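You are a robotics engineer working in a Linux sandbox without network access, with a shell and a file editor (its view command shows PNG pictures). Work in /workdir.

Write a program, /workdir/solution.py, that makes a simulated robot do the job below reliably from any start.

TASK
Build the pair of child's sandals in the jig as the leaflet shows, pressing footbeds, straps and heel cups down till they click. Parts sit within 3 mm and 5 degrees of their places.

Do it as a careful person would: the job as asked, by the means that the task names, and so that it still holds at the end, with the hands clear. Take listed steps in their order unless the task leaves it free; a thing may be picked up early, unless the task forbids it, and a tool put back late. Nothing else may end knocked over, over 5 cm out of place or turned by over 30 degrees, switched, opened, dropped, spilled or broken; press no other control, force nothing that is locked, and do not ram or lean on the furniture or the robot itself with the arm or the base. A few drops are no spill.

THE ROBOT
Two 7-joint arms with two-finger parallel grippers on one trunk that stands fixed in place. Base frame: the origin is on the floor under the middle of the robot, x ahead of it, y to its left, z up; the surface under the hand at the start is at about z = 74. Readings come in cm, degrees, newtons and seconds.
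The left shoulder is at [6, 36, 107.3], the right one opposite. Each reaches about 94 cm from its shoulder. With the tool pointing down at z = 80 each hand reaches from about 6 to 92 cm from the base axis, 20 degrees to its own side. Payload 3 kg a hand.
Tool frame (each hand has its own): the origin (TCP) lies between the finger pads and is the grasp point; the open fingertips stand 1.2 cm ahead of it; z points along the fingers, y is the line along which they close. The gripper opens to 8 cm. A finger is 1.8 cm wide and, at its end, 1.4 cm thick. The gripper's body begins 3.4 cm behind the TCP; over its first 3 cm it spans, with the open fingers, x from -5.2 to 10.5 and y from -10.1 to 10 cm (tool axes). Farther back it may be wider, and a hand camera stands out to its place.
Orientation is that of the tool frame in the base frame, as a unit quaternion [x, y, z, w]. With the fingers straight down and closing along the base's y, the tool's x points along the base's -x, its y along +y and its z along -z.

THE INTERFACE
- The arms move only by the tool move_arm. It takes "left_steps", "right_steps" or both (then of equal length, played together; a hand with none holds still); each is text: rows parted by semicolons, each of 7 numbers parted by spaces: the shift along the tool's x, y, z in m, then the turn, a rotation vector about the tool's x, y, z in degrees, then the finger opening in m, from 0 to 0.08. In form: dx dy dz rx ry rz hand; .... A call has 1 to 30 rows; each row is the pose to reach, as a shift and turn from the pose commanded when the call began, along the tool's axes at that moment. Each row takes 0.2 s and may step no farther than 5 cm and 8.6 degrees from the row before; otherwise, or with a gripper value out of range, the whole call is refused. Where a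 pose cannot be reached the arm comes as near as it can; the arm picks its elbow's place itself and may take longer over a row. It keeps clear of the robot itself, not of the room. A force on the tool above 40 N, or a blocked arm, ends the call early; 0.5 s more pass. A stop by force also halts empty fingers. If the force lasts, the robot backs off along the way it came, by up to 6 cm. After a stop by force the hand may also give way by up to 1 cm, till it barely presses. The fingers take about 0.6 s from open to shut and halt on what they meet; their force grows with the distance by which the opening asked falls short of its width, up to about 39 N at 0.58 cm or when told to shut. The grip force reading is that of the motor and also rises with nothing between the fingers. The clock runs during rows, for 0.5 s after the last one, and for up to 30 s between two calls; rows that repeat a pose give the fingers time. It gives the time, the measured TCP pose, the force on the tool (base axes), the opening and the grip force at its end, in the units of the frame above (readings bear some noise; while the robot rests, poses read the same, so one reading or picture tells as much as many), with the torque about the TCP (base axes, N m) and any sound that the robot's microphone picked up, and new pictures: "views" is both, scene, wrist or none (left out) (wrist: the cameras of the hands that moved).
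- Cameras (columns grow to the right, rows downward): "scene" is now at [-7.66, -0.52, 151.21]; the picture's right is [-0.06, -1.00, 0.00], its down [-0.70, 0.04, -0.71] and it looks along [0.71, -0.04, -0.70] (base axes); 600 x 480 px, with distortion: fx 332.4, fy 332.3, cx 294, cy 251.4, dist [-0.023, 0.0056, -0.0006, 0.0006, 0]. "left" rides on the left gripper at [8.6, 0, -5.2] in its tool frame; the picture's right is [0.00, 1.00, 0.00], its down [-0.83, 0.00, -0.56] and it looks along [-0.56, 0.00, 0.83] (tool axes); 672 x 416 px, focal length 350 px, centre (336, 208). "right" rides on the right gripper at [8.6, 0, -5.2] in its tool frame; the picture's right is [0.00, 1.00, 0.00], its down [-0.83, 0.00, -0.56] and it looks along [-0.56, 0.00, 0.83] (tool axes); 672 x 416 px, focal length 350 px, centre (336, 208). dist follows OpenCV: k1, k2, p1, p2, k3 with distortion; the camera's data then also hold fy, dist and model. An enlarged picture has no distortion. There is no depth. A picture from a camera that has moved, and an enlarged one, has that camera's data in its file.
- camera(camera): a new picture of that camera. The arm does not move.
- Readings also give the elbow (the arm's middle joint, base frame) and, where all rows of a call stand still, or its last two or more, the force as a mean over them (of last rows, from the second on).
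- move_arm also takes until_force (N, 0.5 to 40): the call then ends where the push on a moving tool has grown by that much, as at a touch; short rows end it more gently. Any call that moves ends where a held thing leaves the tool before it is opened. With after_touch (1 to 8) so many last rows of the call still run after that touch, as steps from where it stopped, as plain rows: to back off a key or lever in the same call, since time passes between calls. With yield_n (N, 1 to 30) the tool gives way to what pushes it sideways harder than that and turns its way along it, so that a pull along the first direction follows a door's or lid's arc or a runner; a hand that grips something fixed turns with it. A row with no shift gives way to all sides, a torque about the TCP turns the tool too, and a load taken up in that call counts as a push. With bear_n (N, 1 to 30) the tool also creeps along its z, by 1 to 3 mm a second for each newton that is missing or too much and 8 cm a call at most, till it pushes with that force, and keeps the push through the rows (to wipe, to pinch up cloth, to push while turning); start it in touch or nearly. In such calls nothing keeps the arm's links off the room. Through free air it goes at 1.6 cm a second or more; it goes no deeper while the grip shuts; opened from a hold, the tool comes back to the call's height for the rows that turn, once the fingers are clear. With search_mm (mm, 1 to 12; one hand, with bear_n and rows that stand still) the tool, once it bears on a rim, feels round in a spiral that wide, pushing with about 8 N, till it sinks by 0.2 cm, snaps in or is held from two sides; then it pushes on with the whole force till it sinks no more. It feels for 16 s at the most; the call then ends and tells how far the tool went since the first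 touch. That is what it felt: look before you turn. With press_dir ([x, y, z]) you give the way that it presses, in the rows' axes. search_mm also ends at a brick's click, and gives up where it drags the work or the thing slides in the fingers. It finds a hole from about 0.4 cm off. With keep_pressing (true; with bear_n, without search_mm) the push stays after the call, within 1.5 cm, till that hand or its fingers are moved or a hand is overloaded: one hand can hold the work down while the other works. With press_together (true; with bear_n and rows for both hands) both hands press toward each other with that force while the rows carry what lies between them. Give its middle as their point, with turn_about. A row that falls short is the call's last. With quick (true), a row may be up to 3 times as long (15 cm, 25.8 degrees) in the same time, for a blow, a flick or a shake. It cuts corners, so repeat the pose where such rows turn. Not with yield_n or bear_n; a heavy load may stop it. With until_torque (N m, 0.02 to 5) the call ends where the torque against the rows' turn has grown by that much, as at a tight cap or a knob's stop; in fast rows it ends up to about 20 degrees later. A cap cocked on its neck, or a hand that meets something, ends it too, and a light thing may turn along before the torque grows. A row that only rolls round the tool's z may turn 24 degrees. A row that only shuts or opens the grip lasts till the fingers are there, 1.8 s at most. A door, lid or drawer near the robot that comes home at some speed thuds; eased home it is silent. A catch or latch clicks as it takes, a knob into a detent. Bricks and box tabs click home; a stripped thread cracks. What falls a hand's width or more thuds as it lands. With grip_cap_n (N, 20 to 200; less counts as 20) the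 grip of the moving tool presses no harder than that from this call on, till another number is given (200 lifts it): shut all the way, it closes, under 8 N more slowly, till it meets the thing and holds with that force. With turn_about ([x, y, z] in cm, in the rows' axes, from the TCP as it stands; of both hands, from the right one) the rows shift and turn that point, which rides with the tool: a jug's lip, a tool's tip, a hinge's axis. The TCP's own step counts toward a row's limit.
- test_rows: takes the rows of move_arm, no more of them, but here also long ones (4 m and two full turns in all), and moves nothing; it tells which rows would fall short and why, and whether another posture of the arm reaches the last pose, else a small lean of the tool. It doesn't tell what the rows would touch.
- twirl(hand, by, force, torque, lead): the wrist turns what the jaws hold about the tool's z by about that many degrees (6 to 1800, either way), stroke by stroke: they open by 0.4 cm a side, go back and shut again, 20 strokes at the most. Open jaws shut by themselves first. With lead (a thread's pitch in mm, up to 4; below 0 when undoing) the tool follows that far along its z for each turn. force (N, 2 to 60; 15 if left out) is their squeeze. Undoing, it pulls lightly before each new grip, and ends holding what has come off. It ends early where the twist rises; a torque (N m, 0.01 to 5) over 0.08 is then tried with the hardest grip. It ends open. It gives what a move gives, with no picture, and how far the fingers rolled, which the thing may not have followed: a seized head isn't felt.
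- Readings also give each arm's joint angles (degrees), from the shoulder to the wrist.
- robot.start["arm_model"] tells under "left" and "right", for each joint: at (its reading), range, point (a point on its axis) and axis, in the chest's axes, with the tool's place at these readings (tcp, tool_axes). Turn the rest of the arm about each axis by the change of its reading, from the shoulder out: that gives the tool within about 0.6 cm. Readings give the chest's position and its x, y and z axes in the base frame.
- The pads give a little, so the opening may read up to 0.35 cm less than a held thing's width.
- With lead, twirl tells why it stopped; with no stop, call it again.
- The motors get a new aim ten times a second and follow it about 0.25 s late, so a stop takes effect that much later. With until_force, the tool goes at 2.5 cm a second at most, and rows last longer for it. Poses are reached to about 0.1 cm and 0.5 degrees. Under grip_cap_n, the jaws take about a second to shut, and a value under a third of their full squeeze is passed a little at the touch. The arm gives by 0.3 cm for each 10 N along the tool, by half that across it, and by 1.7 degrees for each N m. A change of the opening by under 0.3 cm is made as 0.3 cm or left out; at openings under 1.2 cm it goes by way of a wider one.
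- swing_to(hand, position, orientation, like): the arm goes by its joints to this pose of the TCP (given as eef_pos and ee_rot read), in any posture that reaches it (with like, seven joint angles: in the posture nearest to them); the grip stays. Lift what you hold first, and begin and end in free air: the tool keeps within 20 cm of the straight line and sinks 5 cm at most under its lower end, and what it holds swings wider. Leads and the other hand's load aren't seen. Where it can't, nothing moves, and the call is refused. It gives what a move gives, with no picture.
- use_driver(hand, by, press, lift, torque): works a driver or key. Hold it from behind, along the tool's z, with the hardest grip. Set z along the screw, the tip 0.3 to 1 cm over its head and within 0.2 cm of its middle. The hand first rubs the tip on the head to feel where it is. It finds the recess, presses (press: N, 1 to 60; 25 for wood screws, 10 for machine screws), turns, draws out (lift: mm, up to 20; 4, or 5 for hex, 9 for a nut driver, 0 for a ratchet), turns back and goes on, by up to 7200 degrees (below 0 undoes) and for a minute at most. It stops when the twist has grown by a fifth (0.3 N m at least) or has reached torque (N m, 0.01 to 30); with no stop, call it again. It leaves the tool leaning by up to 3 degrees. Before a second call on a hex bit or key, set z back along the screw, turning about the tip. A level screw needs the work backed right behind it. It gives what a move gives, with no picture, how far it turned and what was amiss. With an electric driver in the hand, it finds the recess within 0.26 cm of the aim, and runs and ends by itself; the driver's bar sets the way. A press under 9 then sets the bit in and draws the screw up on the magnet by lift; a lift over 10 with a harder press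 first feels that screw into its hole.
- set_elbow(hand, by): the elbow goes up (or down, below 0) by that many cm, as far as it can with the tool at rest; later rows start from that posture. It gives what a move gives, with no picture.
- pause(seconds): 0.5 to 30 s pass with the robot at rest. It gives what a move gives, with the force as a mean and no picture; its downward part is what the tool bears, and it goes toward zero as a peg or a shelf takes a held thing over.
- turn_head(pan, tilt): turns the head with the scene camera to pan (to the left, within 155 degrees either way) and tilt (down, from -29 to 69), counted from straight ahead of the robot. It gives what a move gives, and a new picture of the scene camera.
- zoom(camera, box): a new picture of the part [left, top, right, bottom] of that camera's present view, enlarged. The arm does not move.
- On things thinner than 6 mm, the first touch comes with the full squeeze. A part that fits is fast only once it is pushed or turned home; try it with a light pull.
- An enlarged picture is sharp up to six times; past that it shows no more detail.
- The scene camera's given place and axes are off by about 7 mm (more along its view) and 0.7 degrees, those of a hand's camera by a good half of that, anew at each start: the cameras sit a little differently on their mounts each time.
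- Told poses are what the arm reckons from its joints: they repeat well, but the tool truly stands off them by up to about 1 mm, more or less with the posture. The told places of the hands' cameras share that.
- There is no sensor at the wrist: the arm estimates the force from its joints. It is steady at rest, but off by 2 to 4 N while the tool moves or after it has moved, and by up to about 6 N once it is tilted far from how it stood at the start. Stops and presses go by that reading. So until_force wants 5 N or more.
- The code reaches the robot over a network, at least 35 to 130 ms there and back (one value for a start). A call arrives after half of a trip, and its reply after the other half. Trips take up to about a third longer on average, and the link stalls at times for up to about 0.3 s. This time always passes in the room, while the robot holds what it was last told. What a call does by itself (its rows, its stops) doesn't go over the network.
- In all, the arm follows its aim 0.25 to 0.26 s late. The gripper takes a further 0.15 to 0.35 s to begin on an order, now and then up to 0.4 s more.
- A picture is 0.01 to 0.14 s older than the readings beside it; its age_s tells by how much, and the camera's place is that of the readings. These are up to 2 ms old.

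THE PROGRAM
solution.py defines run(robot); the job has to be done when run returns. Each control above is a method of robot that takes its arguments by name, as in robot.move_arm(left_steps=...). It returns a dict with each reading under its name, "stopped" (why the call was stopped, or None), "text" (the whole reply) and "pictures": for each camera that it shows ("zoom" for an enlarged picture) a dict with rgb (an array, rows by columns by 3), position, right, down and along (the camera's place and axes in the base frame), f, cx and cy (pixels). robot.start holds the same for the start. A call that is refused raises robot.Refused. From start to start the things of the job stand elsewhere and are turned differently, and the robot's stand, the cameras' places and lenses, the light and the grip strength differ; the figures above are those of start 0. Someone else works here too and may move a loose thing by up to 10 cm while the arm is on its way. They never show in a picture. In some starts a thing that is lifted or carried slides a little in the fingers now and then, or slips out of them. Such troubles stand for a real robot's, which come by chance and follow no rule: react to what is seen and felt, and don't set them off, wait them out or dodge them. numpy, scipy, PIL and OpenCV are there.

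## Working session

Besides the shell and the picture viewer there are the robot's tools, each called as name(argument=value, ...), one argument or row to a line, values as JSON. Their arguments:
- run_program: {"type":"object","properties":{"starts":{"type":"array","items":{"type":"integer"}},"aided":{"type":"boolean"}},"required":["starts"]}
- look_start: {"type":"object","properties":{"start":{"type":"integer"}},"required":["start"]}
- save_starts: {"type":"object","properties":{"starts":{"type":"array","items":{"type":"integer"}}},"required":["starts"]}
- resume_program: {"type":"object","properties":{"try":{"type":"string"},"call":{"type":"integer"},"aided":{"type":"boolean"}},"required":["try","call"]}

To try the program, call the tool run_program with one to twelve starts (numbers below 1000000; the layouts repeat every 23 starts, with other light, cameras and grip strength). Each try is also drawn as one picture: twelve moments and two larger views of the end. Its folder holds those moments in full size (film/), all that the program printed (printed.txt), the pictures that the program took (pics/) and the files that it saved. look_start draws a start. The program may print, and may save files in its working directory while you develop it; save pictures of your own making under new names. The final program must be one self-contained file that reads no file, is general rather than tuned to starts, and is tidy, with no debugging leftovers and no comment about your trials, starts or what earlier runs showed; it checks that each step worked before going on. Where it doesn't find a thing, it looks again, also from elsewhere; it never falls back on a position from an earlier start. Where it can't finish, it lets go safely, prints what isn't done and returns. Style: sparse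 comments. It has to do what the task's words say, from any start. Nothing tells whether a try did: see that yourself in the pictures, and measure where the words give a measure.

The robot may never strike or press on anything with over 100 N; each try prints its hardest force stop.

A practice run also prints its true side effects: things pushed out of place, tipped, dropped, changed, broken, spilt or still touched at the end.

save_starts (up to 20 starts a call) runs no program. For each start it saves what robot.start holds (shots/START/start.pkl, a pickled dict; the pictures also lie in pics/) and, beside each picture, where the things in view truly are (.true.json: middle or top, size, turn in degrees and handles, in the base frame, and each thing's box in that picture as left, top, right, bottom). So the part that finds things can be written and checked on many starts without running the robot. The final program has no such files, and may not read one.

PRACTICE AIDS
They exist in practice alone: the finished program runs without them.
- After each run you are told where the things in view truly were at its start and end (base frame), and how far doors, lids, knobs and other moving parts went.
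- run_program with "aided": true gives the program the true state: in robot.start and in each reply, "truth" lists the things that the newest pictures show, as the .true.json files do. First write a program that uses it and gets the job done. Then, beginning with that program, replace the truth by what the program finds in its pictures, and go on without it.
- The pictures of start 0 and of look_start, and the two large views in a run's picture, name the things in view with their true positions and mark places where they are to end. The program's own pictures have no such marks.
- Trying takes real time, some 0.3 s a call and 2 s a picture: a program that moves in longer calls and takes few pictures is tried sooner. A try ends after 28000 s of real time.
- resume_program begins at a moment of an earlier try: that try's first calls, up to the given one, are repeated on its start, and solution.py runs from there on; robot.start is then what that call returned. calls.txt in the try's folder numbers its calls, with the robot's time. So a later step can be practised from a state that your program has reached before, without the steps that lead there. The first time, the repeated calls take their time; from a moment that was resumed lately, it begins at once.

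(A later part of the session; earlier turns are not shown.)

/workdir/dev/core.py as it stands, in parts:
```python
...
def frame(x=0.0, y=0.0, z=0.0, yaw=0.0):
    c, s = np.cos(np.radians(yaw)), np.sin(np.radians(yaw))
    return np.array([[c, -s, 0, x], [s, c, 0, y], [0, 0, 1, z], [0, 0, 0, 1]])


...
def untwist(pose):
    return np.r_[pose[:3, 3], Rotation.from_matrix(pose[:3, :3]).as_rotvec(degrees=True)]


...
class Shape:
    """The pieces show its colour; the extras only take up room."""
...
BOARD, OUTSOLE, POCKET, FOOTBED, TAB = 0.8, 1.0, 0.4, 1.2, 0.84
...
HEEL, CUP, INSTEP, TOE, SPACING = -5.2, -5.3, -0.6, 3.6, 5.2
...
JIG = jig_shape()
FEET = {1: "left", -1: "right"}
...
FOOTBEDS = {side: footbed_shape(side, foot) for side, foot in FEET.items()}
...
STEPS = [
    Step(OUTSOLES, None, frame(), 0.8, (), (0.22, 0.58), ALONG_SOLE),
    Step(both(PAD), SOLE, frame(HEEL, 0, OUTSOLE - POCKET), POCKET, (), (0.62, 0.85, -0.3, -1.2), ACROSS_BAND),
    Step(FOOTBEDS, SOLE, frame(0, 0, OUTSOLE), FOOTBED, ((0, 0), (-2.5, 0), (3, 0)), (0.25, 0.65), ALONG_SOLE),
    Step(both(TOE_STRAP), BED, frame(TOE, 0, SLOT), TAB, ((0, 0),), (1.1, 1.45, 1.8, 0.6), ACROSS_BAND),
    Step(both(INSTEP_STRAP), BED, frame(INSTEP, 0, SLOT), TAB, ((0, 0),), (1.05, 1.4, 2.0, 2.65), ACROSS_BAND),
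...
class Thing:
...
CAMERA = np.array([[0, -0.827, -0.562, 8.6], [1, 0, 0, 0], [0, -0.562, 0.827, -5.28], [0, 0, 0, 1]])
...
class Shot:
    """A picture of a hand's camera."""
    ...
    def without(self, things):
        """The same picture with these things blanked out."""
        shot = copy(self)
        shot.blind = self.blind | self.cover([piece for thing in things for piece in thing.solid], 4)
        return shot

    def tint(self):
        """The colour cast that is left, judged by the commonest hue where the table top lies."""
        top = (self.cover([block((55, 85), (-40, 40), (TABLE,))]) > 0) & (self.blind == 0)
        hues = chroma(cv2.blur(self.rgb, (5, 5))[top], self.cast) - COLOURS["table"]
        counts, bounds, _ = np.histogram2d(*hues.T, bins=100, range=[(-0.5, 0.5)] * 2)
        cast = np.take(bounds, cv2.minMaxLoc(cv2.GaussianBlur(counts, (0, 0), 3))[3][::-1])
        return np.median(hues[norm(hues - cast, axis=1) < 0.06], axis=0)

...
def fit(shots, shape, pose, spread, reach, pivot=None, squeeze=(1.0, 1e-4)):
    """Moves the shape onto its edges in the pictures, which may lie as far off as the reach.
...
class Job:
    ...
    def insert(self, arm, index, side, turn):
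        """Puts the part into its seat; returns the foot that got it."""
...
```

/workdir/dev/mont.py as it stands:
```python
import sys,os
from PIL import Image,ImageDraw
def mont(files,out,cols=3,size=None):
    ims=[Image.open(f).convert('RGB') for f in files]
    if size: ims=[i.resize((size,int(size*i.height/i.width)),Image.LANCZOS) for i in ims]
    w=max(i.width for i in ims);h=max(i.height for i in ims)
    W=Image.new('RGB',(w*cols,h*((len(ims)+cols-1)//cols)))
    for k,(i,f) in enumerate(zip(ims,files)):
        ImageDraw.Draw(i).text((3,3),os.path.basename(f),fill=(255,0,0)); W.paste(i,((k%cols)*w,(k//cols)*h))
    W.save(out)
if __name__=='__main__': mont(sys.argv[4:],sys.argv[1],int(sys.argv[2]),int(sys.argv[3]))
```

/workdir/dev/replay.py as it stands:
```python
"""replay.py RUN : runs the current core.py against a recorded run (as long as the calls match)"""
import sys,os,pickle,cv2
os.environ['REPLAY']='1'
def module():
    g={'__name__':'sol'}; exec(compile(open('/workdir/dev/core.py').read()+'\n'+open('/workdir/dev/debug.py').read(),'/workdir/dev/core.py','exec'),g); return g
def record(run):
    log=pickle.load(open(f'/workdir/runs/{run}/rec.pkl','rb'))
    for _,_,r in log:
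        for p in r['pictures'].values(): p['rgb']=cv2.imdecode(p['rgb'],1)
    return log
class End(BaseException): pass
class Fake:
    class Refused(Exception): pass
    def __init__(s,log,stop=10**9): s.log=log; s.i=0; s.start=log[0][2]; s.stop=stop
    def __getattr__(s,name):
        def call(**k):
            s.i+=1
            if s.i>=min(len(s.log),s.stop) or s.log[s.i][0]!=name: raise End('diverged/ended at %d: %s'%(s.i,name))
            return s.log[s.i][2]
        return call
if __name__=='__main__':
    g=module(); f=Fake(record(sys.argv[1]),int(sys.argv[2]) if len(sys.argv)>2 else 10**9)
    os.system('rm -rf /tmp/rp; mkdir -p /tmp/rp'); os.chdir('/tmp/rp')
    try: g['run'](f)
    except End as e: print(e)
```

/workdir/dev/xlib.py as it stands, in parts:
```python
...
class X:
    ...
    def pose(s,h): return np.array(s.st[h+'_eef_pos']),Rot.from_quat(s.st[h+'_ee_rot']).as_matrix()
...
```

run_program(
  starts=[69,70,71,72,73,74,75,76,77,78,79,80],
)

```text
start 69: the program ran to its end; ended at 881 s after 481 calls; force stops 0; side effects: none; picture: runs/049_start69/film.png
truly, at the start (base frame, cm): white left-foot outsole middle [65.0, 23.2, 74.8], turned -98.0 degrees; blue heel pad middle [76.8, 25.8, 74.8], turned -95.0 degrees; white right-foot outsole middle [62.0, 10.6, 74.8], turned -75.0 degrees; blue heel pad middle [75.5, 32.8, 74.8], turned -115.0 degrees; yellow left-foot footbed middle [65.1, -20.7, 74.6], turned -86.0 degrees; pink toe strap middle [91.5, 24.0, 75.9], turned -62.0 degrees; teal instep strap middle [80.5, -20.3, 76.4], turned -71.0 degrees; purple heel cup middle [59.8, -42.4, 75.7], turned -54.0 degrees; yellow right-foot footbed middle [66.5, -29.7, 74.6], turned -88.0 degrees; pink toe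 strap middle [78.9, 9.5, 75.9], turned -124.0 degrees; teal instep strap middle [82.4, -33.6, 76.4], turned -79.0 degrees; purple heel cup middle [86.4, -43.2, 75.7], turned -84.0 degrees; door lever middle [35.5, 63.3, 102.1], turned to -0.0 degrees (shut 0.0, open 40.0)
truly, at the end (base frame, cm): white left-foot outsole middle [73.7, 1.2, 75.6], turned -89.0 degrees; blue heel pad middle [68.5, 1.0, 76.2], turned -124.0 degrees; white right-foot outsole middle [73.9, -9.3, 75.6], turned -88.0 degrees; blue heel pad middle [68.7, -9.4, 76.2], turned -122.0 degrees; yellow left-foot footbed middle [73.7, 1.2, 76.4], turned -89.0 degrees; pink toe strap middle [77.3, 1.2, 78.1], turned -89.0 degrees; teal instep strap middle [73.1, 1.1, 78.6], turned -88.0 degrees; purple heel cup middle [67.6, 1.0, 77.9], turned -88.0 degrees; yellow right-foot footbed middle [73.9, -9.3, 76.4], turned -89.0 degrees; pink toe strap middle [77.5, -9.1, 78.1], turned -88.0 degrees; teal instep strap middle [73.3, -9.2, 78.6], turned -88.0 degrees; purple heel cup middle [67.8, -9.4, 77.9], turned -88.0 degrees; door lever middle [35.5, 63.3, 102.1], turned to -0.0 degrees (shut 0.0, open 40.0)
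truly, parts that move: door lever turns from 0 (shut) to 40 (open) degrees: -0 at the start, -0 to -0 on the way, -0 at the end
Setback: stopped in row 13 (left hand): the held thing left the tool
Setback: stopped in row 16 (right hand): the held thing left the tool
Setback: the right heel cup is not seen in its seat

start 70: the program ran to its end; ended at 647 s after 396 calls; force stops 0; side effects: none; picture: runs/049_start70/film.png
truly, at the start (base frame, cm): white left-foot outsole middle [70.6, 20.2, 74.8], turned -80.0 degrees; blue heel pad middle [81.4, 28.5, 74.8], turned -78.0 degrees; white right-foot outsole middle [69.2, 9.4, 74.8], turned -87.0 degrees; blue heel pad middle [68.7, 31.3, 74.8], turned -66.0 degrees; yellow left-foot footbed middle [70.3, -24.0, 74.6], turned -88.0 degrees; pink toe strap middle [82.5, 18.0, 75.9], turned -87.0 degrees; teal instep strap middle [87.0, -25.0, 76.4], turned -104.0 degrees; purple heel cup middle [70.2, -46.9, 75.7], turned -99.0 degrees; yellow right-foot footbed middle [69.4, -35.2, 74.6], turned -77.0 degrees; pink toe strap middle [80.5, 8.4, 75.9], turned -98.0 degrees; teal instep strap middle [89.0, -34.4, 76.4], turned -93.0 degrees; purple heel cup middle [76.5, -46.0, 75.7], turned -121.0 degrees; door lever middle [37.6, 60.7, 102.1], turned to -0.0 degrees (shut 0.0, open 40.0)
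truly, at the end (base frame, cm): white left-foot outsole middle [74.3, -2.3, 75.6], turned -90.0 degrees; blue heel pad middle [69.1, -2.3, 76.2], turned -100.0 degrees; white right-foot outsole middle [74.3, -12.8, 75.6], turned -90.0 degrees; blue heel pad middle [69.1, -12.7, 76.2], turned -41.0 degrees; yellow left-foot footbed middle [74.3, -2.3, 76.4], turned -90.0 degrees; pink toe strap middle [77.9, -2.3, 78.1], turned -90.0 degrees; teal instep strap middle [73.7, -2.3, 78.6], turned -90.0 degrees; purple heel cup middle [68.2, -2.3, 77.9], turned -90.0 degrees; yellow right-foot footbed middle [74.3, -12.8, 76.4], turned -90.0 degrees; pink toe strap middle [77.9, -12.8, 78.1], turned -90.0 degrees; teal instep strap middle [73.7, -12.8, 78.6], turned -90.0 degrees; purple heel cup middle [68.2, -12.7, 77.9], turned -90.0 degrees; door lever middle [37.6, 60.7, 102.1], turned to -0.0 degrees (shut 0.0, open 40.0)
truly, parts that move: door lever turns from 0 (shut) to 40 (open) degrees: -0 at the start, -0 to -0 on the way, -0 at the end

start 71: the program ran to its end; ended at 770 s after 437 calls; force stops 0; side effects: none; picture: runs/049_start71/film.png
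truly, at the start (base frame, cm): white left-foot outsole middle [62.3, 26.4, 74.8], turned -95.0 degrees; blue heel pad middle [75.5, 28.3, 74.8], turned -69.0 degrees; white right-foot outsole middle [64.2, 13.4, 74.8], turned -74.0 degrees; blue heel pad middle [66.7, 34.9, 74.8], turned -98.0 degrees; yellow left-foot footbed middle [69.5, -19.0, 74.6], turned -93.0 degrees; pink toe strap middle [83.9, 25.7, 75.9], turned -81.0 degrees; teal instep strap middle [84.8, -20.2, 76.4], turned -86.0 degrees; purple heel cup middle [60.4, -28.6, 75.7], turned -77.0 degrees; yellow right-foot footbed middle [74.4, -28.9, 74.6], turned -79.0 degrees; pink toe strap middle [80.3, 13.3, 75.9], turned -90.0 degrees; teal instep strap middle [86.4, -29.8, 76.4], turned -75.0 degrees; purple heel cup middle [80.5, -38.9, 75.7], turned -45.0 degrees; door lever middle [32.8, 63.5, 102.1], turned to -0.0 degrees (shut 0.0, open 40.0); sandal leaflet middle [99.7, -10.3, 87.3], turned -91.0 degrees
truly, at the end (base frame, cm): white left-foot outsole middle [74.9, 4.0, 75.6], turned -85.0 degrees; blue heel pad middle [70.7, -6.9, 76.2], turned -61.0 degrees; white right-foot outsole middle [75.8, -6.4, 75.6], turned -84.0 degrees; blue heel pad middle [69.7, 3.5, 76.2], turned -119.0 degrees; yellow left-foot footbed middle [74.9, 4.0, 76.4], turned -85.0 degrees; pink toe strap middle [78.4, 4.2, 78.1], turned -85.0 degrees; teal instep strap middle [74.3, 3.9, 78.6], turned -85.0 degrees; purple heel cup middle [68.8, 3.4, 77.9], turned -85.0 degrees; yellow right-foot footbed middle [75.8, -6.4, 76.4], turned -84.0 degrees; pink toe strap middle [79.4, -6.0, 78.1], turned -84.0 degrees; teal instep strap middle [75.2, -6.5, 78.6], turned -84.0 degrees; purple heel cup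 middle [69.8, -7.0, 77.9], turned -84.0 degrees; door lever middle [32.8, 63.5, 102.1], turned to -0.0 degrees (shut 0.0, open 40.0)
truly, parts that move: door lever turns from 0 (shut) to 40 (open) degrees: -0 at the start, -0 to -0 on the way, -0 at the end
Setback: stopped in row 4 (right hand): the held thing left the tool

start 72: the program ran to its end; ended at 682 s after 408 calls; force stops 1, the hardest at 40 N; side effects: none; picture: runs/049_start72/film.png
truly, at the start (base frame, cm): white left-foot outsole middle [67.1, 31.2, 74.8], turned -93.0 degrees; blue heel pad middle [58.2, 41.0, 74.8], turned -55.0 degrees; white right-foot outsole middle [65.7, 18.1, 74.8], turned -85.0 degrees; blue heel pad middle [80.5, 43.1, 74.8], turned -85.0 degrees; yellow left-foot footbed middle [72.6, -13.3, 74.6], turned -89.0 degrees; pink toe strap middle [80.1, 35.0, 75.9], turned -83.0 degrees; teal instep strap middle [86.5, -11.5, 76.4], turned -78.0 degrees; purple heel cup middle [66.3, -36.5, 75.7], turned -95.0 degrees; yellow right-foot footbed middle [69.8, -24.9, 74.6], turned -72.0 degrees; pink toe strap middle [77.9, 22.8, 75.9], turned -96.0 degrees; teal instep strap middle [87.9, -24.5, 76.4], turned -79.0 degrees; purple heel cup middle [83.2, -32.8, 75.7], turned -77.0 degrees; door lever middle [30.6, 67.0, 102.1], turned to -0.0 degrees (shut 0.0, open 40.0)
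truly, at the end (base frame, cm): white left-foot outsole middle [73.8, 8.4, 75.6], turned -83.0 degrees; blue heel pad middle [68.7, 7.7, 76.2], turned -76.0 degrees; white right-foot outsole middle [75.0, -2.1, 75.6], turned -84.0 degrees; blue heel pad middle [69.9, -2.6, 76.2], turned -114.0 degrees; yellow left-foot footbed middle [73.8, 8.4, 76.4], turned -83.0 degrees; pink toe strap middle [77.4, 8.8, 78.1], turned -83.0 degrees; teal instep strap middle [73.2, 8.3, 78.6], turned -83.0 degrees; purple heel cup middle [67.8, 7.6, 77.9], turned -83.0 degrees; yellow right-foot footbed middle [75.0, -2.1, 76.4], turned -84.0 degrees; pink toe strap middle [78.6, -1.7, 78.1], turned -84.0 degrees; teal instep strap middle [74.4, -2.1, 78.6], turned -84.0 degrees; purple heel cup middle [68.9, -2.7, 77.9], turned -84.0 degrees; door lever middle [30.6, 67.0, 102.1], turned to -0.0 degrees (shut 0.0, open 40.0)
truly, parts that move: door lever turns from 0 (shut) to 40 (open) degrees: -0 at the start, -0 to -0 on the way, -0 at the end
Setback: the heel pad does not lie as it seemed to

start 73: the program ran to its end; ended at 709 s after 412 calls; force stops 0; side effects: none; picture: runs/049_start73/film.png
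truly, at the start (base frame, cm): white left-foot outsole middle [66.1, 23.6, 74.8], turned -92.0 degrees; blue heel pad middle [62.0, 32.4, 74.8], turned -99.0 degrees; white right-foot outsole middle [64.1, 11.9, 74.8], turned -62.0 degrees; blue heel pad middle [80.8, 34.6, 74.8], turned -114.0 degrees; yellow left-foot footbed middle [67.3, -21.6, 74.6], turned -101.0 degrees; pink toe strap middle [78.5, 26.8, 75.9], turned -61.0 degrees; teal instep strap middle [80.4, -21.9, 76.4], turned -83.0 degrees; purple heel cup middle [68.9, -43.8, 75.7], turned -97.0 degrees; yellow right-foot footbed middle [67.2, -32.2, 74.6], turned -94.0 degrees; pink toe strap middle [81.1, 12.9, 75.9], turned -115.0 degrees; teal instep strap middle [79.5, -30.0, 76.4], turned -73.0 degrees; purple heel cup middle [75.8, -45.3, 75.7], turned -95.0 degrees; door lever middle [38.1, 61.9, 102.1], turned to -0.0 degrees (shut 0.0, open 40.0)
truly, at the end (base frame, cm): white left-foot outsole middle [74.9, -1.0, 75.6], turned -90.0 degrees; blue heel pad middle [69.7, -1.0, 76.2], turned -128.0 degrees; white right-foot outsole middle [74.9, -11.5, 75.6], turned -89.0 degrees; blue heel pad middle [69.7, -11.5, 76.2], turned -103.0 degrees; yellow left-foot footbed middle [74.9, -1.0, 76.4], turned -90.0 degrees; pink toe strap middle [78.5, -1.1, 78.1], turned -90.0 degrees; teal instep strap middle [74.3, -1.1, 78.6], turned -90.0 degrees; purple heel cup middle [68.8, -1.0, 77.9], turned -90.0 degrees; yellow right-foot footbed middle [74.9, -11.5, 76.4], turned -89.0 degrees; pink toe strap middle [78.5, -11.4, 78.1], turned -89.0 degrees; teal instep strap middle [74.3, -11.5, 78.6], turned -89.0 degrees; purple heel cup middle [68.8, -11.5, 77.9], turned -89.0 degrees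; door lever middle [38.1, 61.9, 102.1], turned to -0.0 degrees (shut 0.0, open 40.0)
truly, parts that move: door lever turns from 0 (shut) to 40 (open) degrees: -0 at the start, -0 to -0 on the way, -0 at the end

start 74: the program ran to its end; ended at 692 s after 401 calls; force stops 0; side effects: none; picture: runs/049_start74/film.png
truly, at the start (base frame, cm): white left-foot outsole middle [69.7, 24.9, 74.8], turned -91.0 degrees; blue heel pad middle [56.3, 27.6, 74.8], turned -104.0 degrees; white right-foot outsole middle [66.4, 14.7, 74.8], turned -102.0 degrees; blue heel pad middle [61.5, 32.0, 74.8], turned -60.0 degrees; yellow left-foot footbed middle [68.1, -21.3, 74.6], turned -85.0 degrees; pink toe strap middle [82.6, 21.5, 75.9], turned -97.0 degrees; teal instep strap middle [81.6, -19.7, 76.4], turned -91.0 degrees; purple heel cup middle [66.7, -44.5, 75.7], turned -111.0 degrees; yellow right-foot footbed middle [67.8, -33.7, 74.6], turned -92.0 degrees; pink toe strap middle [83.0, 11.9, 75.9], turned -75.0 degrees; teal instep strap middle [80.5, -36.2, 76.4], turned -113.0 degrees; purple heel cup middle [87.3, -37.4, 75.7], turned -56.0 degrees; door lever middle [36.6, 62.9, 102.1], turned to -0.0 degrees (shut 0.0, open 40.0)
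truly, at the end (base frame, cm): white left-foot outsole middle [73.7, 0.2, 75.6], turned -90.0 degrees; blue heel pad middle [68.5, 0.2, 76.2], turned -129.0 degrees; white right-foot outsole middle [73.8, -10.2, 75.6], turned -89.0 degrees; blue heel pad middle [68.6, -10.2, 76.2], turned -65.0 degrees; yellow left-foot footbed middle [73.7, 0.2, 76.4], turned -90.0 degrees; pink toe strap middle [77.3, 0.2, 78.1], turned -90.0 degrees; teal instep strap middle [73.1, 0.2, 78.6], turned -90.0 degrees; purple heel cup middle [67.6, 0.2, 77.9], turned -90.0 degrees; yellow right-foot footbed middle [73.8, -10.2, 76.4], turned -90.0 degrees; pink toe strap middle [77.4, -10.1, 78.1], turned -89.0 degrees; teal instep strap middle [73.2, -10.1, 78.6], turned -89.0 degrees; purple heel cup middle [67.7, -10.2, 77.9], turned -90.0 degrees; door lever middle [36.6, 62.9, 102.1], turned to -0.0 degrees (shut 0.0, open 40.0)
truly, parts that move: door lever turns from 0 (shut) to 40 (open) degrees: -0 at the start, -0 to -0 on the way, -0 at the end
Setback: the right outsole does not lie as it seemed to

start 75: the program ran to its end; ended at 781 s after 448 calls; force stops 0; side effects: none; picture: runs/049_start75/film.png
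truly, at the start (base frame, cm): white left-foot outsole middle [64.6, 25.6, 74.8], turned -82.0 degrees; blue heel pad middle [77.4, 35.8, 74.8], turned -86.0 degrees; white right-foot outsole middle [64.9, 14.7, 74.8], turned -70.0 degrees; blue heel pad middle [82.7, 33.3, 74.8], turned -114.0 degrees; yellow left-foot footbed middle [65.2, -18.1, 74.6], turned -74.0 degrees; pink toe strap middle [88.2, 18.8, 75.9], turned -112.0 degrees; teal instep strap middle [83.0, -22.5, 76.4], turned -99.0 degrees; purple heel cup middle [59.7, -41.3, 75.7], turned -77.0 degrees; yellow right-foot footbed middle [69.4, -31.7, 74.6], turned -89.0 degrees; pink toe strap middle [78.3, 21.7, 75.9], turned -85.0 degrees; teal instep strap middle [82.0, -30.2, 76.4], turned -76.0 degrees; purple heel cup middle [83.2, -38.4, 75.7], turned -122.0 degrees; door lever middle [33.4, 63.9, 102.1], turned to -0.0 degrees (shut 0.0, open 40.0)
truly, at the end (base frame, cm): white left-foot outsole middle [73.5, 3.1, 75.6], turned -87.0 degrees; blue heel pad middle [68.3, 2.8, 76.2], turned -114.0 degrees; white right-foot outsole middle [74.0, -7.4, 75.6], turned -87.0 degrees; blue heel pad middle [68.8, -7.7, 76.2], turned -143.0 degrees; yellow left-foot footbed middle [73.5, 3.1, 76.4], turned -87.0 degrees; pink toe strap middle [77.1, 3.2, 78.1], turned -87.0 degrees; teal instep strap middle [72.9, 3.0, 78.6], turned -87.0 degrees; purple heel cup middle [67.4, 2.8, 77.9], turned -87.0 degrees; yellow right-foot footbed middle [74.0, -7.4, 76.4], turned -87.0 degrees; pink toe strap middle [77.6, -7.2, 78.1], turned -87.0 degrees; teal instep strap middle [73.4, -7.4, 78.6], turned -87.0 degrees; purple heel cup middle [67.9, -7.8, 77.9], turned -87.0 degrees; door lever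 middle [33.4, 63.9, 102.1], turned to -0.0 degrees (shut 0.0, open 40.0)
truly, parts that move: door lever turns from 0 (shut) to 40 (open) degrees: -0 at the start, -0 to -0 on the way, -0 at the end
Setback: the right outsole does not lie as it seemed to
Setback: the toe strap has to change hands

start 76: the program ran to its end; ended at 653 s after 396 calls; force stops 0; side effects: none; picture: runs/049_start76/film.png
truly, at the start (base frame, cm): white left-foot outsole middle [68.4, 18.7, 74.8], turned -101.0 degrees; blue heel pad middle [62.6, 28.6, 74.8], turned -118.0 degrees; white right-foot outsole middle [71.3, 9.2, 74.8], turned -95.0 degrees; blue heel pad middle [84.6, 25.7, 74.8], turned -81.0 degrees; yellow left-foot footbed middle [70.5, -27.0, 74.6], turned -85.0 degrees; pink toe strap middle [85.5, 19.3, 75.9], turned -93.0 degrees; teal instep strap middle [81.8, -28.4, 76.4], turned -94.0 degrees; purple heel cup middle [80.0, -50.1, 75.7], turned -58.0 degrees; yellow right-foot footbed middle [67.9, -36.7, 74.6], turned -96.0 degrees; pink toe strap middle [83.8, 12.0, 75.9], turned -101.0 degrees; teal instep strap middle [86.3, -38.8, 76.4], turned -69.0 degrees; purple heel cup middle [71.3, -48.5, 75.7], turned -106.0 degrees; door lever middle [43.0, 60.3, 102.1], turned to -0.0 degrees (shut 0.0, open 40.0)
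truly, at the end (base frame, cm): white left-foot outsole middle [75.3, -5.1, 75.6], turned -94.0 degrees; blue heel pad middle [70.1, -4.7, 76.2], turned -149.0 degrees; white right-foot outsole middle [74.7, -15.4, 75.6], turned -93.0 degrees; blue heel pad middle [69.5, -15.1, 76.2], turned -83.0 degrees; yellow left-foot footbed middle [75.3, -5.1, 76.4], turned -94.0 degrees; pink toe strap middle [78.9, -5.4, 78.1], turned -94.0 degrees; teal instep strap middle [74.7, -5.1, 78.6], turned -94.0 degrees; purple heel cup middle [69.2, -4.6, 77.9], turned -94.0 degrees; yellow right-foot footbed middle [74.7, -15.4, 76.4], turned -93.0 degrees; pink toe strap middle [78.3, -15.6, 78.1], turned -93.0 degrees; teal instep strap middle [74.1, -15.4, 78.6], turned -93.0 degrees; purple heel cup middle [68.6, -15.0, 77.9], turned -93.0 degrees; door lever middle [43.0, 60.3, 102.1], turned to -0.0 degrees (shut 0.0, open 40.0)
truly, parts that move: door lever turns from 0 (shut) to 40 (open) degrees: -0 at the start, -0 to -0 on the way, -0 at the end

start 77: the program ran to its end; ended at 810 s after 452 calls; force stops 0; side effects: none; picture: runs/049_start77/film.png
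truly, at the start (base frame, cm): white left-foot outsole middle [64.3, 25.2, 74.8], turned -81.0 degrees; blue heel pad middle [68.7, 35.6, 74.8], turned -102.0 degrees; white right-foot outsole middle [68.4, 11.4, 74.8], turned -87.0 degrees; blue heel pad middle [62.8, 32.4, 74.8], turned -84.0 degrees; yellow left-foot footbed middle [66.1, -21.0, 74.6], turned -78.0 degrees; pink toe strap middle [77.3, 22.0, 75.9], turned -76.0 degrees; teal instep strap middle [81.0, -17.0, 76.4], turned -73.0 degrees; purple heel cup middle [69.3, -43.4, 75.7], turned -92.0 degrees; yellow right-foot footbed middle [70.6, -32.6, 74.6], turned -79.0 degrees; pink toe strap middle [82.9, 15.0, 75.9], turned -84.0 degrees; teal instep strap middle [92.2, -29.1, 76.4], turned -120.0 degrees; purple heel cup middle [79.9, -41.8, 75.7], turned -98.0 degrees; door lever middle [35.9, 62.6, 102.1], turned to -0.0 degrees (shut 0.0, open 40.0)
truly, at the end (base frame, cm): white left-foot outsole middle [75.2, 1.2, 75.6], turned -87.0 degrees; blue heel pad middle [70.6, -9.4, 76.2], turned -107.0 degrees; white right-foot outsole middle [75.7, -9.2, 75.6], turned -87.0 degrees; blue heel pad middle [70.0, 0.9, 76.2], turned -103.0 degrees; yellow left-foot footbed middle [75.2, 1.2, 76.4], turned -87.0 degrees; pink toe strap middle [78.8, 1.4, 78.1], turned -87.0 degrees; teal instep strap middle [74.6, 1.2, 78.6], turned -87.0 degrees; purple heel cup middle [69.1, 0.9, 77.9], turned -87.0 degrees; yellow right-foot footbed middle [75.7, -9.2, 76.4], turned -87.0 degrees; pink toe strap middle [79.3, -9.0, 78.1], turned -87.0 degrees; teal instep strap middle [75.1, -9.2, 78.6], turned -87.0 degrees; purple heel cup middle [69.7, -9.4, 77.9], turned -87.0 degrees; door lever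 middle [35.9, 62.6, 102.1], turned to -0.0 degrees (shut 0.0, open 40.0)
truly, parts that move: door lever turns from 0 (shut) to 40 (open) degrees: -0 at the start, -0 to -0 on the way, -0 at the end
Setback: stopped in row 16 (right hand): the held thing left the tool
Setback: the heel pad does not lie as it seemed to

start 78: the program ran to its end; ended at 668 s after 397 calls; force stops 0; side effects: none; picture: runs/049_start78/film.png
truly, at the start (base frame, cm): white left-foot outsole middle [67.4, 15.3, 74.8], turned -91.0 degrees; blue heel pad middle [67.2, 24.9, 74.8], turned -121.0 degrees; white right-foot outsole middle [69.8, 4.2, 74.8], turned -110.0 degrees; blue heel pad middle [75.9, 24.0, 74.8], turned -73.0 degrees; yellow left-foot footbed middle [66.1, -27.4, 74.6], turned -93.0 degrees; pink toe strap middle [80.7, 16.8, 75.9], turned -68.0 degrees; teal instep strap middle [80.7, -27.0, 76.4], turned -94.0 degrees; purple heel cup middle [62.7, -52.9, 75.7], turned -102.0 degrees; yellow right-foot footbed middle [61.3, -39.6, 74.6], turned -85.0 degrees; pink toe strap middle [83.6, 3.8, 75.9], turned -70.0 degrees; teal instep strap middle [75.9, -39.3, 76.4], turned -110.0 degrees; purple heel cup middle [68.9, -52.4, 75.7], turned -131.0 degrees; door lever middle [42.5, 58.0, 102.1], turned to -0.0 degrees (shut 0.0, open 40.0)
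truly, at the end (base frame, cm): white left-foot outsole middle [75.6, -6.9, 75.6], turned -93.0 degrees; blue heel pad middle [70.4, -6.6, 76.2], turned -123.0 degrees; white right-foot outsole middle [75.0, -17.4, 75.6], turned -93.0 degrees; blue heel pad middle [69.8, -17.1, 76.2], turned -49.0 degrees; yellow left-foot footbed middle [75.6, -6.9, 76.4], turned -94.0 degrees; pink toe strap middle [79.2, -7.2, 78.1], turned -94.0 degrees; teal instep strap middle [75.0, -6.9, 78.6], turned -94.0 degrees; purple heel cup middle [69.5, -6.5, 77.9], turned -94.0 degrees; yellow right-foot footbed middle [75.0, -17.4, 76.4], turned -93.0 degrees; pink toe strap middle [78.6, -17.6, 78.1], turned -93.0 degrees; teal instep strap middle [74.4, -17.4, 78.6], turned -93.0 degrees; purple heel cup middle [68.9, -17.1, 77.9], turned -92.0 degrees; door lever middle [42.5, 58.0, 102.1], turned to -0.0 degrees (shut 0.0, open 40.0)
truly, parts that move: door lever turns from 0 (shut) to 40 (open) degrees: -0 at the start, -0 to -0 on the way, -0 at the end

start 79: the program ran to its end; ended at 610 s after 376 calls; force stops 0; side effects: none; picture: runs/049_start79/film.png
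truly, at the start (base frame, cm): white left-foot outsole middle [64.6, 26.2, 74.8], turned -72.0 degrees; blue heel pad middle [77.2, 25.8, 74.8], turned -118.0 degrees; white right-foot outsole middle [67.7, 13.2, 74.8], turned -95.0 degrees; blue heel pad middle [78.5, 34.2, 74.8], turned -48.0 degrees; yellow left-foot footbed middle [68.8, -16.6, 74.6], turned -101.0 degrees; pink toe strap middle [84.0, 29.2, 75.9], turned -89.0 degrees; teal instep strap middle [84.4, -15.4, 76.4], turned -103.0 degrees; purple heel cup middle [63.6, -40.4, 75.7], turned -119.0 degrees; yellow right-foot footbed middle [65.4, -27.9, 74.6], turned -80.0 degrees; pink toe strap middle [81.3, 15.3, 75.9], turned -111.0 degrees; teal instep strap middle [79.3, -29.1, 76.4], turned -113.0 degrees; purple heel cup middle [77.4, -42.3, 75.7], turned -55.0 degrees; door lever middle [34.0, 64.4, 102.1], turned to -0.0 degrees (shut 0.0, open 40.0)
truly, at the end (base frame, cm): white left-foot outsole middle [75.4, 4.3, 75.6], turned -86.0 degrees; blue heel pad middle [70.2, 3.9, 76.2], turned -130.0 degrees; white right-foot outsole middle [76.3, -6.1, 75.6], turned -86.0 degrees; blue heel pad middle [71.1, -6.4, 76.2], turned -52.0 degrees; yellow left-foot footbed middle [75.4, 4.3, 76.4], turned -86.0 degrees; pink toe strap middle [79.0, 4.5, 78.1], turned -86.0 degrees; teal instep strap middle [74.8, 4.2, 78.6], turned -86.0 degrees; purple heel cup middle [69.3, 3.9, 77.9], turned -86.0 degrees; yellow right-foot footbed middle [76.3, -6.1, 76.4], turned -85.0 degrees; pink toe strap middle [79.8, -5.8, 78.1], turned -85.0 degrees; teal instep strap middle [75.7, -6.1, 78.6], turned -85.0 degrees; purple heel cup middle [70.2, -6.5, 77.9], turned -85.0 degrees; door lever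 middle [34.0, 64.4, 102.1], turned to -0.0 degrees (shut 0.0, open 40.0)
truly, parts that move: door lever turns from 0 (shut) to 40 (open) degrees: -0 at the start, -0 to -0 on the way, -0 at the end

start 80: the program ran to its end; ended at 875 s after 481 calls; force stops 0; side effects: none; picture: runs/049_start80/film.png
truly, at the start (base frame, cm): white left-foot outsole middle [68.0, 22.3, 74.8], turned -85.0 degrees; blue heel pad middle [67.6, 31.9, 74.8], turned -98.0 degrees; white right-foot outsole middle [65.4, 13.5, 74.8], turned -91.0 degrees; blue heel pad middle [85.4, 30.9, 74.8], turned -107.0 degrees; yellow left-foot footbed middle [65.6, -22.2, 74.6], turned -110.0 degrees; pink toe strap middle [84.3, 24.4, 75.9], turned -110.0 degrees; teal instep strap middle [77.8, -27.6, 76.4], turned -115.0 degrees; purple heel cup middle [78.9, -35.4, 75.7], turned -102.0 degrees; yellow right-foot footbed middle [64.3, -35.6, 74.6], turned -80.0 degrees; pink toe strap middle [84.1, 13.5, 75.9], turned -125.0 degrees; teal instep strap middle [85.5, -35.7, 76.4], turned -59.0 degrees; purple heel cup middle [81.5, -42.9, 75.7], turned -117.0 degrees; door lever middle [39.9, 61.2, 102.1], turned to -0.0 degrees (shut 0.0, open 40.0)
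truly, at the end (base frame, cm): white left-foot outsole middle [76.1, -2.0, 75.6], turned -91.0 degrees; blue heel pad middle [70.9, -2.0, 76.2], turned -125.0 degrees; white right-foot outsole middle [76.1, -12.5, 75.6], turned -90.0 degrees; blue heel pad middle [70.9, -12.4, 76.2], turned -103.0 degrees; yellow left-foot footbed middle [76.1, -2.0, 76.4], turned -91.0 degrees; pink toe strap middle [79.7, -2.1, 78.1], turned -91.0 degrees; teal instep strap middle [75.5, -2.1, 78.6], turned 89.0 degrees; purple heel cup middle [70.0, -1.9, 77.9], turned -91.0 degrees; yellow right-foot footbed middle [76.1, -12.5, 76.4], turned -90.0 degrees; pink toe strap middle [79.7, -12.5, 78.1], turned -90.0 degrees; teal instep strap middle [75.5, -12.5, 78.6], turned -90.0 degrees; purple heel cup middle [70.0, -12.5, 77.9], turned -90.0 degrees; door lever middle [39.9, 61.2, 102.1], turned to -0.0 degrees (shut 0.0, open 40.0)
truly, parts that move: door lever turns from 0 (shut) to 40 (open) degrees: -0 at the start, -0 to -0 on the way, -0 at the end
Setback: stopped in row 11 (right hand): the held thing left the tool
Setback: the heel cup is not where it was
```

```bash
cd /workdir; ls runs/049_start80 runs/049_start80/film; head -5 runs/049_start72/calls.txt | cut -c1-200; grep -n -i -B2 -A2 "limit" runs/049_start72/calls.txt | cut -c1-260; for s in $(seq 69 80); do echo $s $(grep -c -i "snap" runs/049_start$s/calls.txt) $(grep -c -i "thud" runs/049_start$s/calls.txt) $(grep -c "Not done\|not seen in its seat:\|Stopped" runs/049_start$s/printed.txt); done; ls runs/049_start80/pics | tail -6
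```

```text
runs/049_start80:
calls.txt
film
film.png
pics
printed.txt
solution.py

runs/049_start80/film:
00_0s.png
01_44s.png
02_74s.png
03_112s.png
04_159s.png
05_200s.png
06_282s.png
07_352s.png
08_493s.png
09_688s.png
10_766s.png
11_875s.png
1 1.6 s move_arm
2 3.3 s move_arm
3 3.4 s camera
4 5.8 s move_arm
5 5.8 s zoom
69 0 0 0
70 0 0 0
71 0 0 0
72 0 0 0
73 0 0 0
74 0 0 0
75 0 0 0
76 0 0 0
77 0 0 0
78 0 0 0
79 0 0 0
80 0 0 0
522_zoom.json
522_zoom.png
526_zoom.json
526_zoom.png
528_zoom.json
528_zoom.png
```

View /workdir/runs/049_start80/film.png

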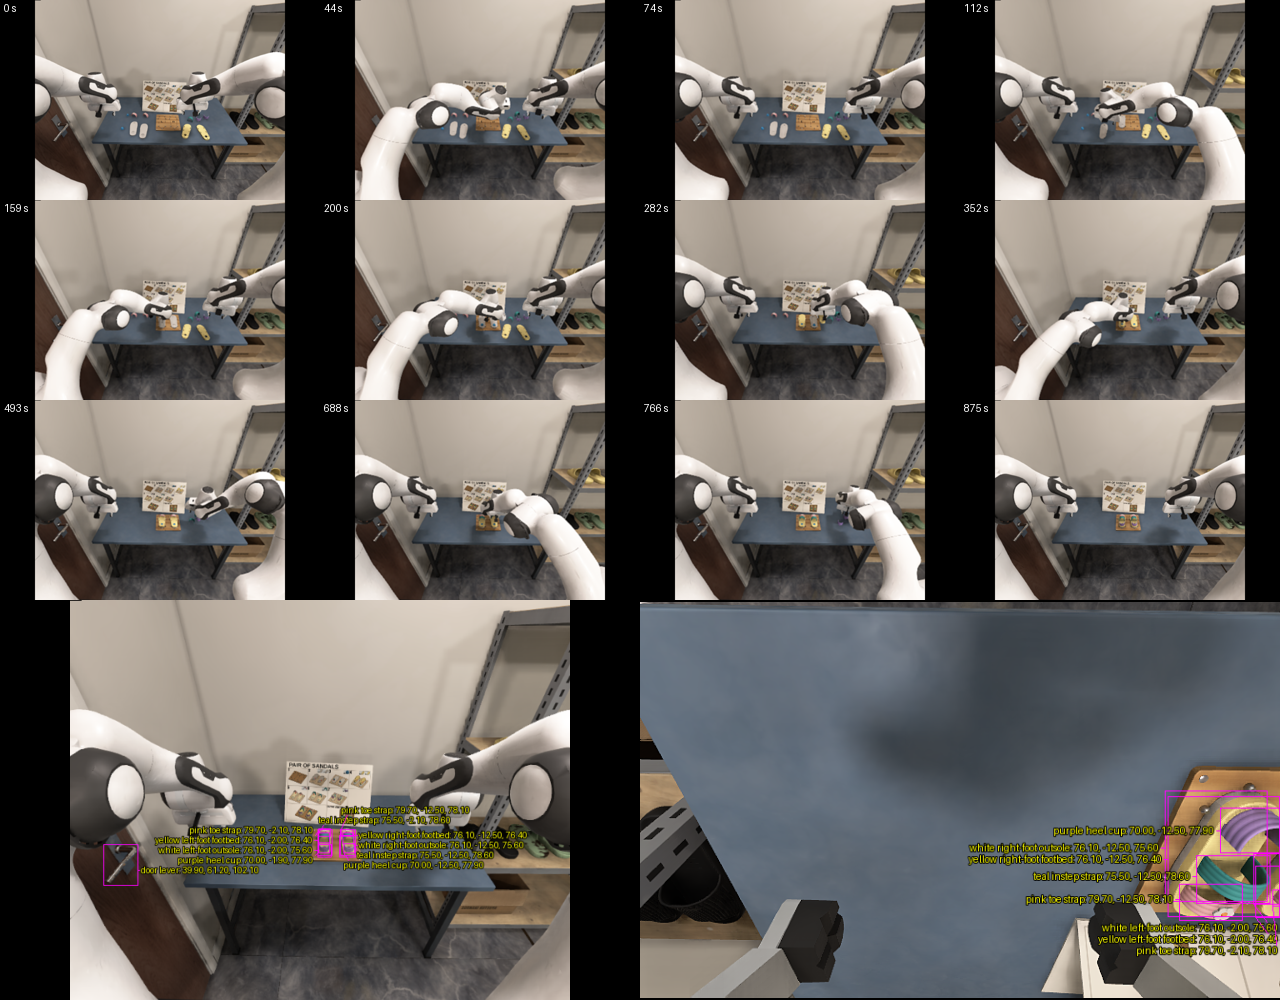

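```bash
cd /workdir && fs=""; for s in $(seq 69 80); do f=$(ls runs/049_start$s/pics/*zoom.png | tail -3 | head -1); cp $f /tmp/e$s.png; fs="$fs /tmp/e$s.png"; done; python3 dev/mont.py /tmp/m.png 4 380 $fs; python3 dev/mont.py /tmp/m2.png 2 640 $(ls runs/049_start80/pics/*zoom.png | tail -3 | head -2); cat > /tmp/meas.py <<'E'
"""footbed pose relative to the jig, from the three last pictures of each try"""
import sys,os,glob,json,types; sys.path.insert(0,'/workdir/dev'); os.environ['OVER']='0'
import replay,numpy as np,cv2
g=replay.module(); globals().update({k:v for k,v in g.items() if not k.startswith('__')})
beds={69:(73.7,1.2,73.9,-9.3),70:(74.3,-2.3,74.3,-12.8),71:(74.9,4,75.8,-6.4),72:(73.8,8.4,75,-2.1),73:(74.9,-1,74.9,-11.5),74:(73.7,.2,73.8,-10.2),75:(73.5,3.1,74,-7.4),76:(75.3,-5.1,74.7,-15.4),77:(75.2,1.2,75.7,-9.2),78:(75.6,-6.9,75,-17.4),79:(75.4,4.3,76.3,-6.1),80:(76.1,-2,76.1,-12.5)}
for s,(a,b,c,d) in beds.items():
    arm=types.SimpleNamespace(mount=np.eye(4),cast=np.zeros(2),width=8)
    def load(f):
        p=json.load(open(f[:-3]+'json')); p['rgb']=cv2.imread(f)[...,::-1].copy()
        T=frame(*p['position']); T[:3,:3]=np.stack([p['right'],p['down'],p['along']],1); arm.pose=T@inv(CAMERA); return Shot(p,arm)
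    arm.cast=load(f'/workdir/runs/049_start{s}/pics/000_right.png').tint()
    J=frame((a+c)/2,(b+d)/2,74.8,np.degrees(np.arctan2(c-a,b-d))); out={1:[],-1:[]}
    for f in sorted(glob.glob(f'/workdir/runs/049_start{s}/pics/*zoom.png'))[-3:]:
        sh=load(f); board=Shape('jig','wood',JIG.pieces)
        j=fit([sh],board,J,(1,1,1,.3,.3,2),1.2); j=fit([sh],board,j.pose,(1,1,1,.3,.3,2),.3)
        for side in FEET:
            home=j.pose@frame(0,side*SPACING,OUTSOLE); others=[Thing(STEPS[i].shapes[k],j.pose@frame(0,k*SPACING,OUTSOLE)@STEPS[i].seat) for i in (3,4,5) for k in FEET]
            r=fit([sh.without(others)],FOOTBEDS[side],home,(.4,.4,.02,.1,.1,3),.45)
            out[side].append(untwist(inv(home)@r.pose)[[0,1,5]]*[10,10,1])
    print(s,*['%s %s'%(FEET[k],np.median(v,0).round(1)) for k,v in out.items()],'(mm, mm, deg)')
E
python3 /tmp/meas.py
```

```text
69 left [ 0.2 -0.7  0.2] right [-0.2 -0.3  0. ] (mm, mm, deg)
70 left [-0.4 -0.4 -0.2] right [-0.4 -0.2 -0.5] (mm, mm, deg)
71 left [-0.7 -0.6 -0.2] right [-0.1 -0.1  0.7] (mm, mm, deg)
72 left [-0.8 -0.7  0.8] right [-0.1 -0.7 -0.3] (mm, mm, deg)
73 left [-0.5 -0.2 -0.5] right [-0.5  0.1  0.4] (mm, mm, deg)
74 left [-0.3 -0.2 -0. ] right [ 0.   0.8 -0.1] (mm, mm, deg)
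75 left [-0.1  0.  -0.6] right [-0.8 -0.4  0.1] (mm, mm, deg)
76 left [-0.6 -1.3 -0.4] right [-0.  -0.1  0.4] (mm, mm, deg)
77 left [-1.1 -1.   0.4] right [ 0.4 -0.4  0.1] (mm, mm, deg)
78 left [ 1.   0.2 -0.6] right [ 0.8 -0.2  0.5] (mm, mm, deg)
79 left [-0.4 -1.1 -0.5] right [ 0.7 -0.2  0.1] (mm, mm, deg)
80 left [-1.1 -0.7 -0.8] right [-0.8 -0.4  0.4] (mm, mm, deg)
```

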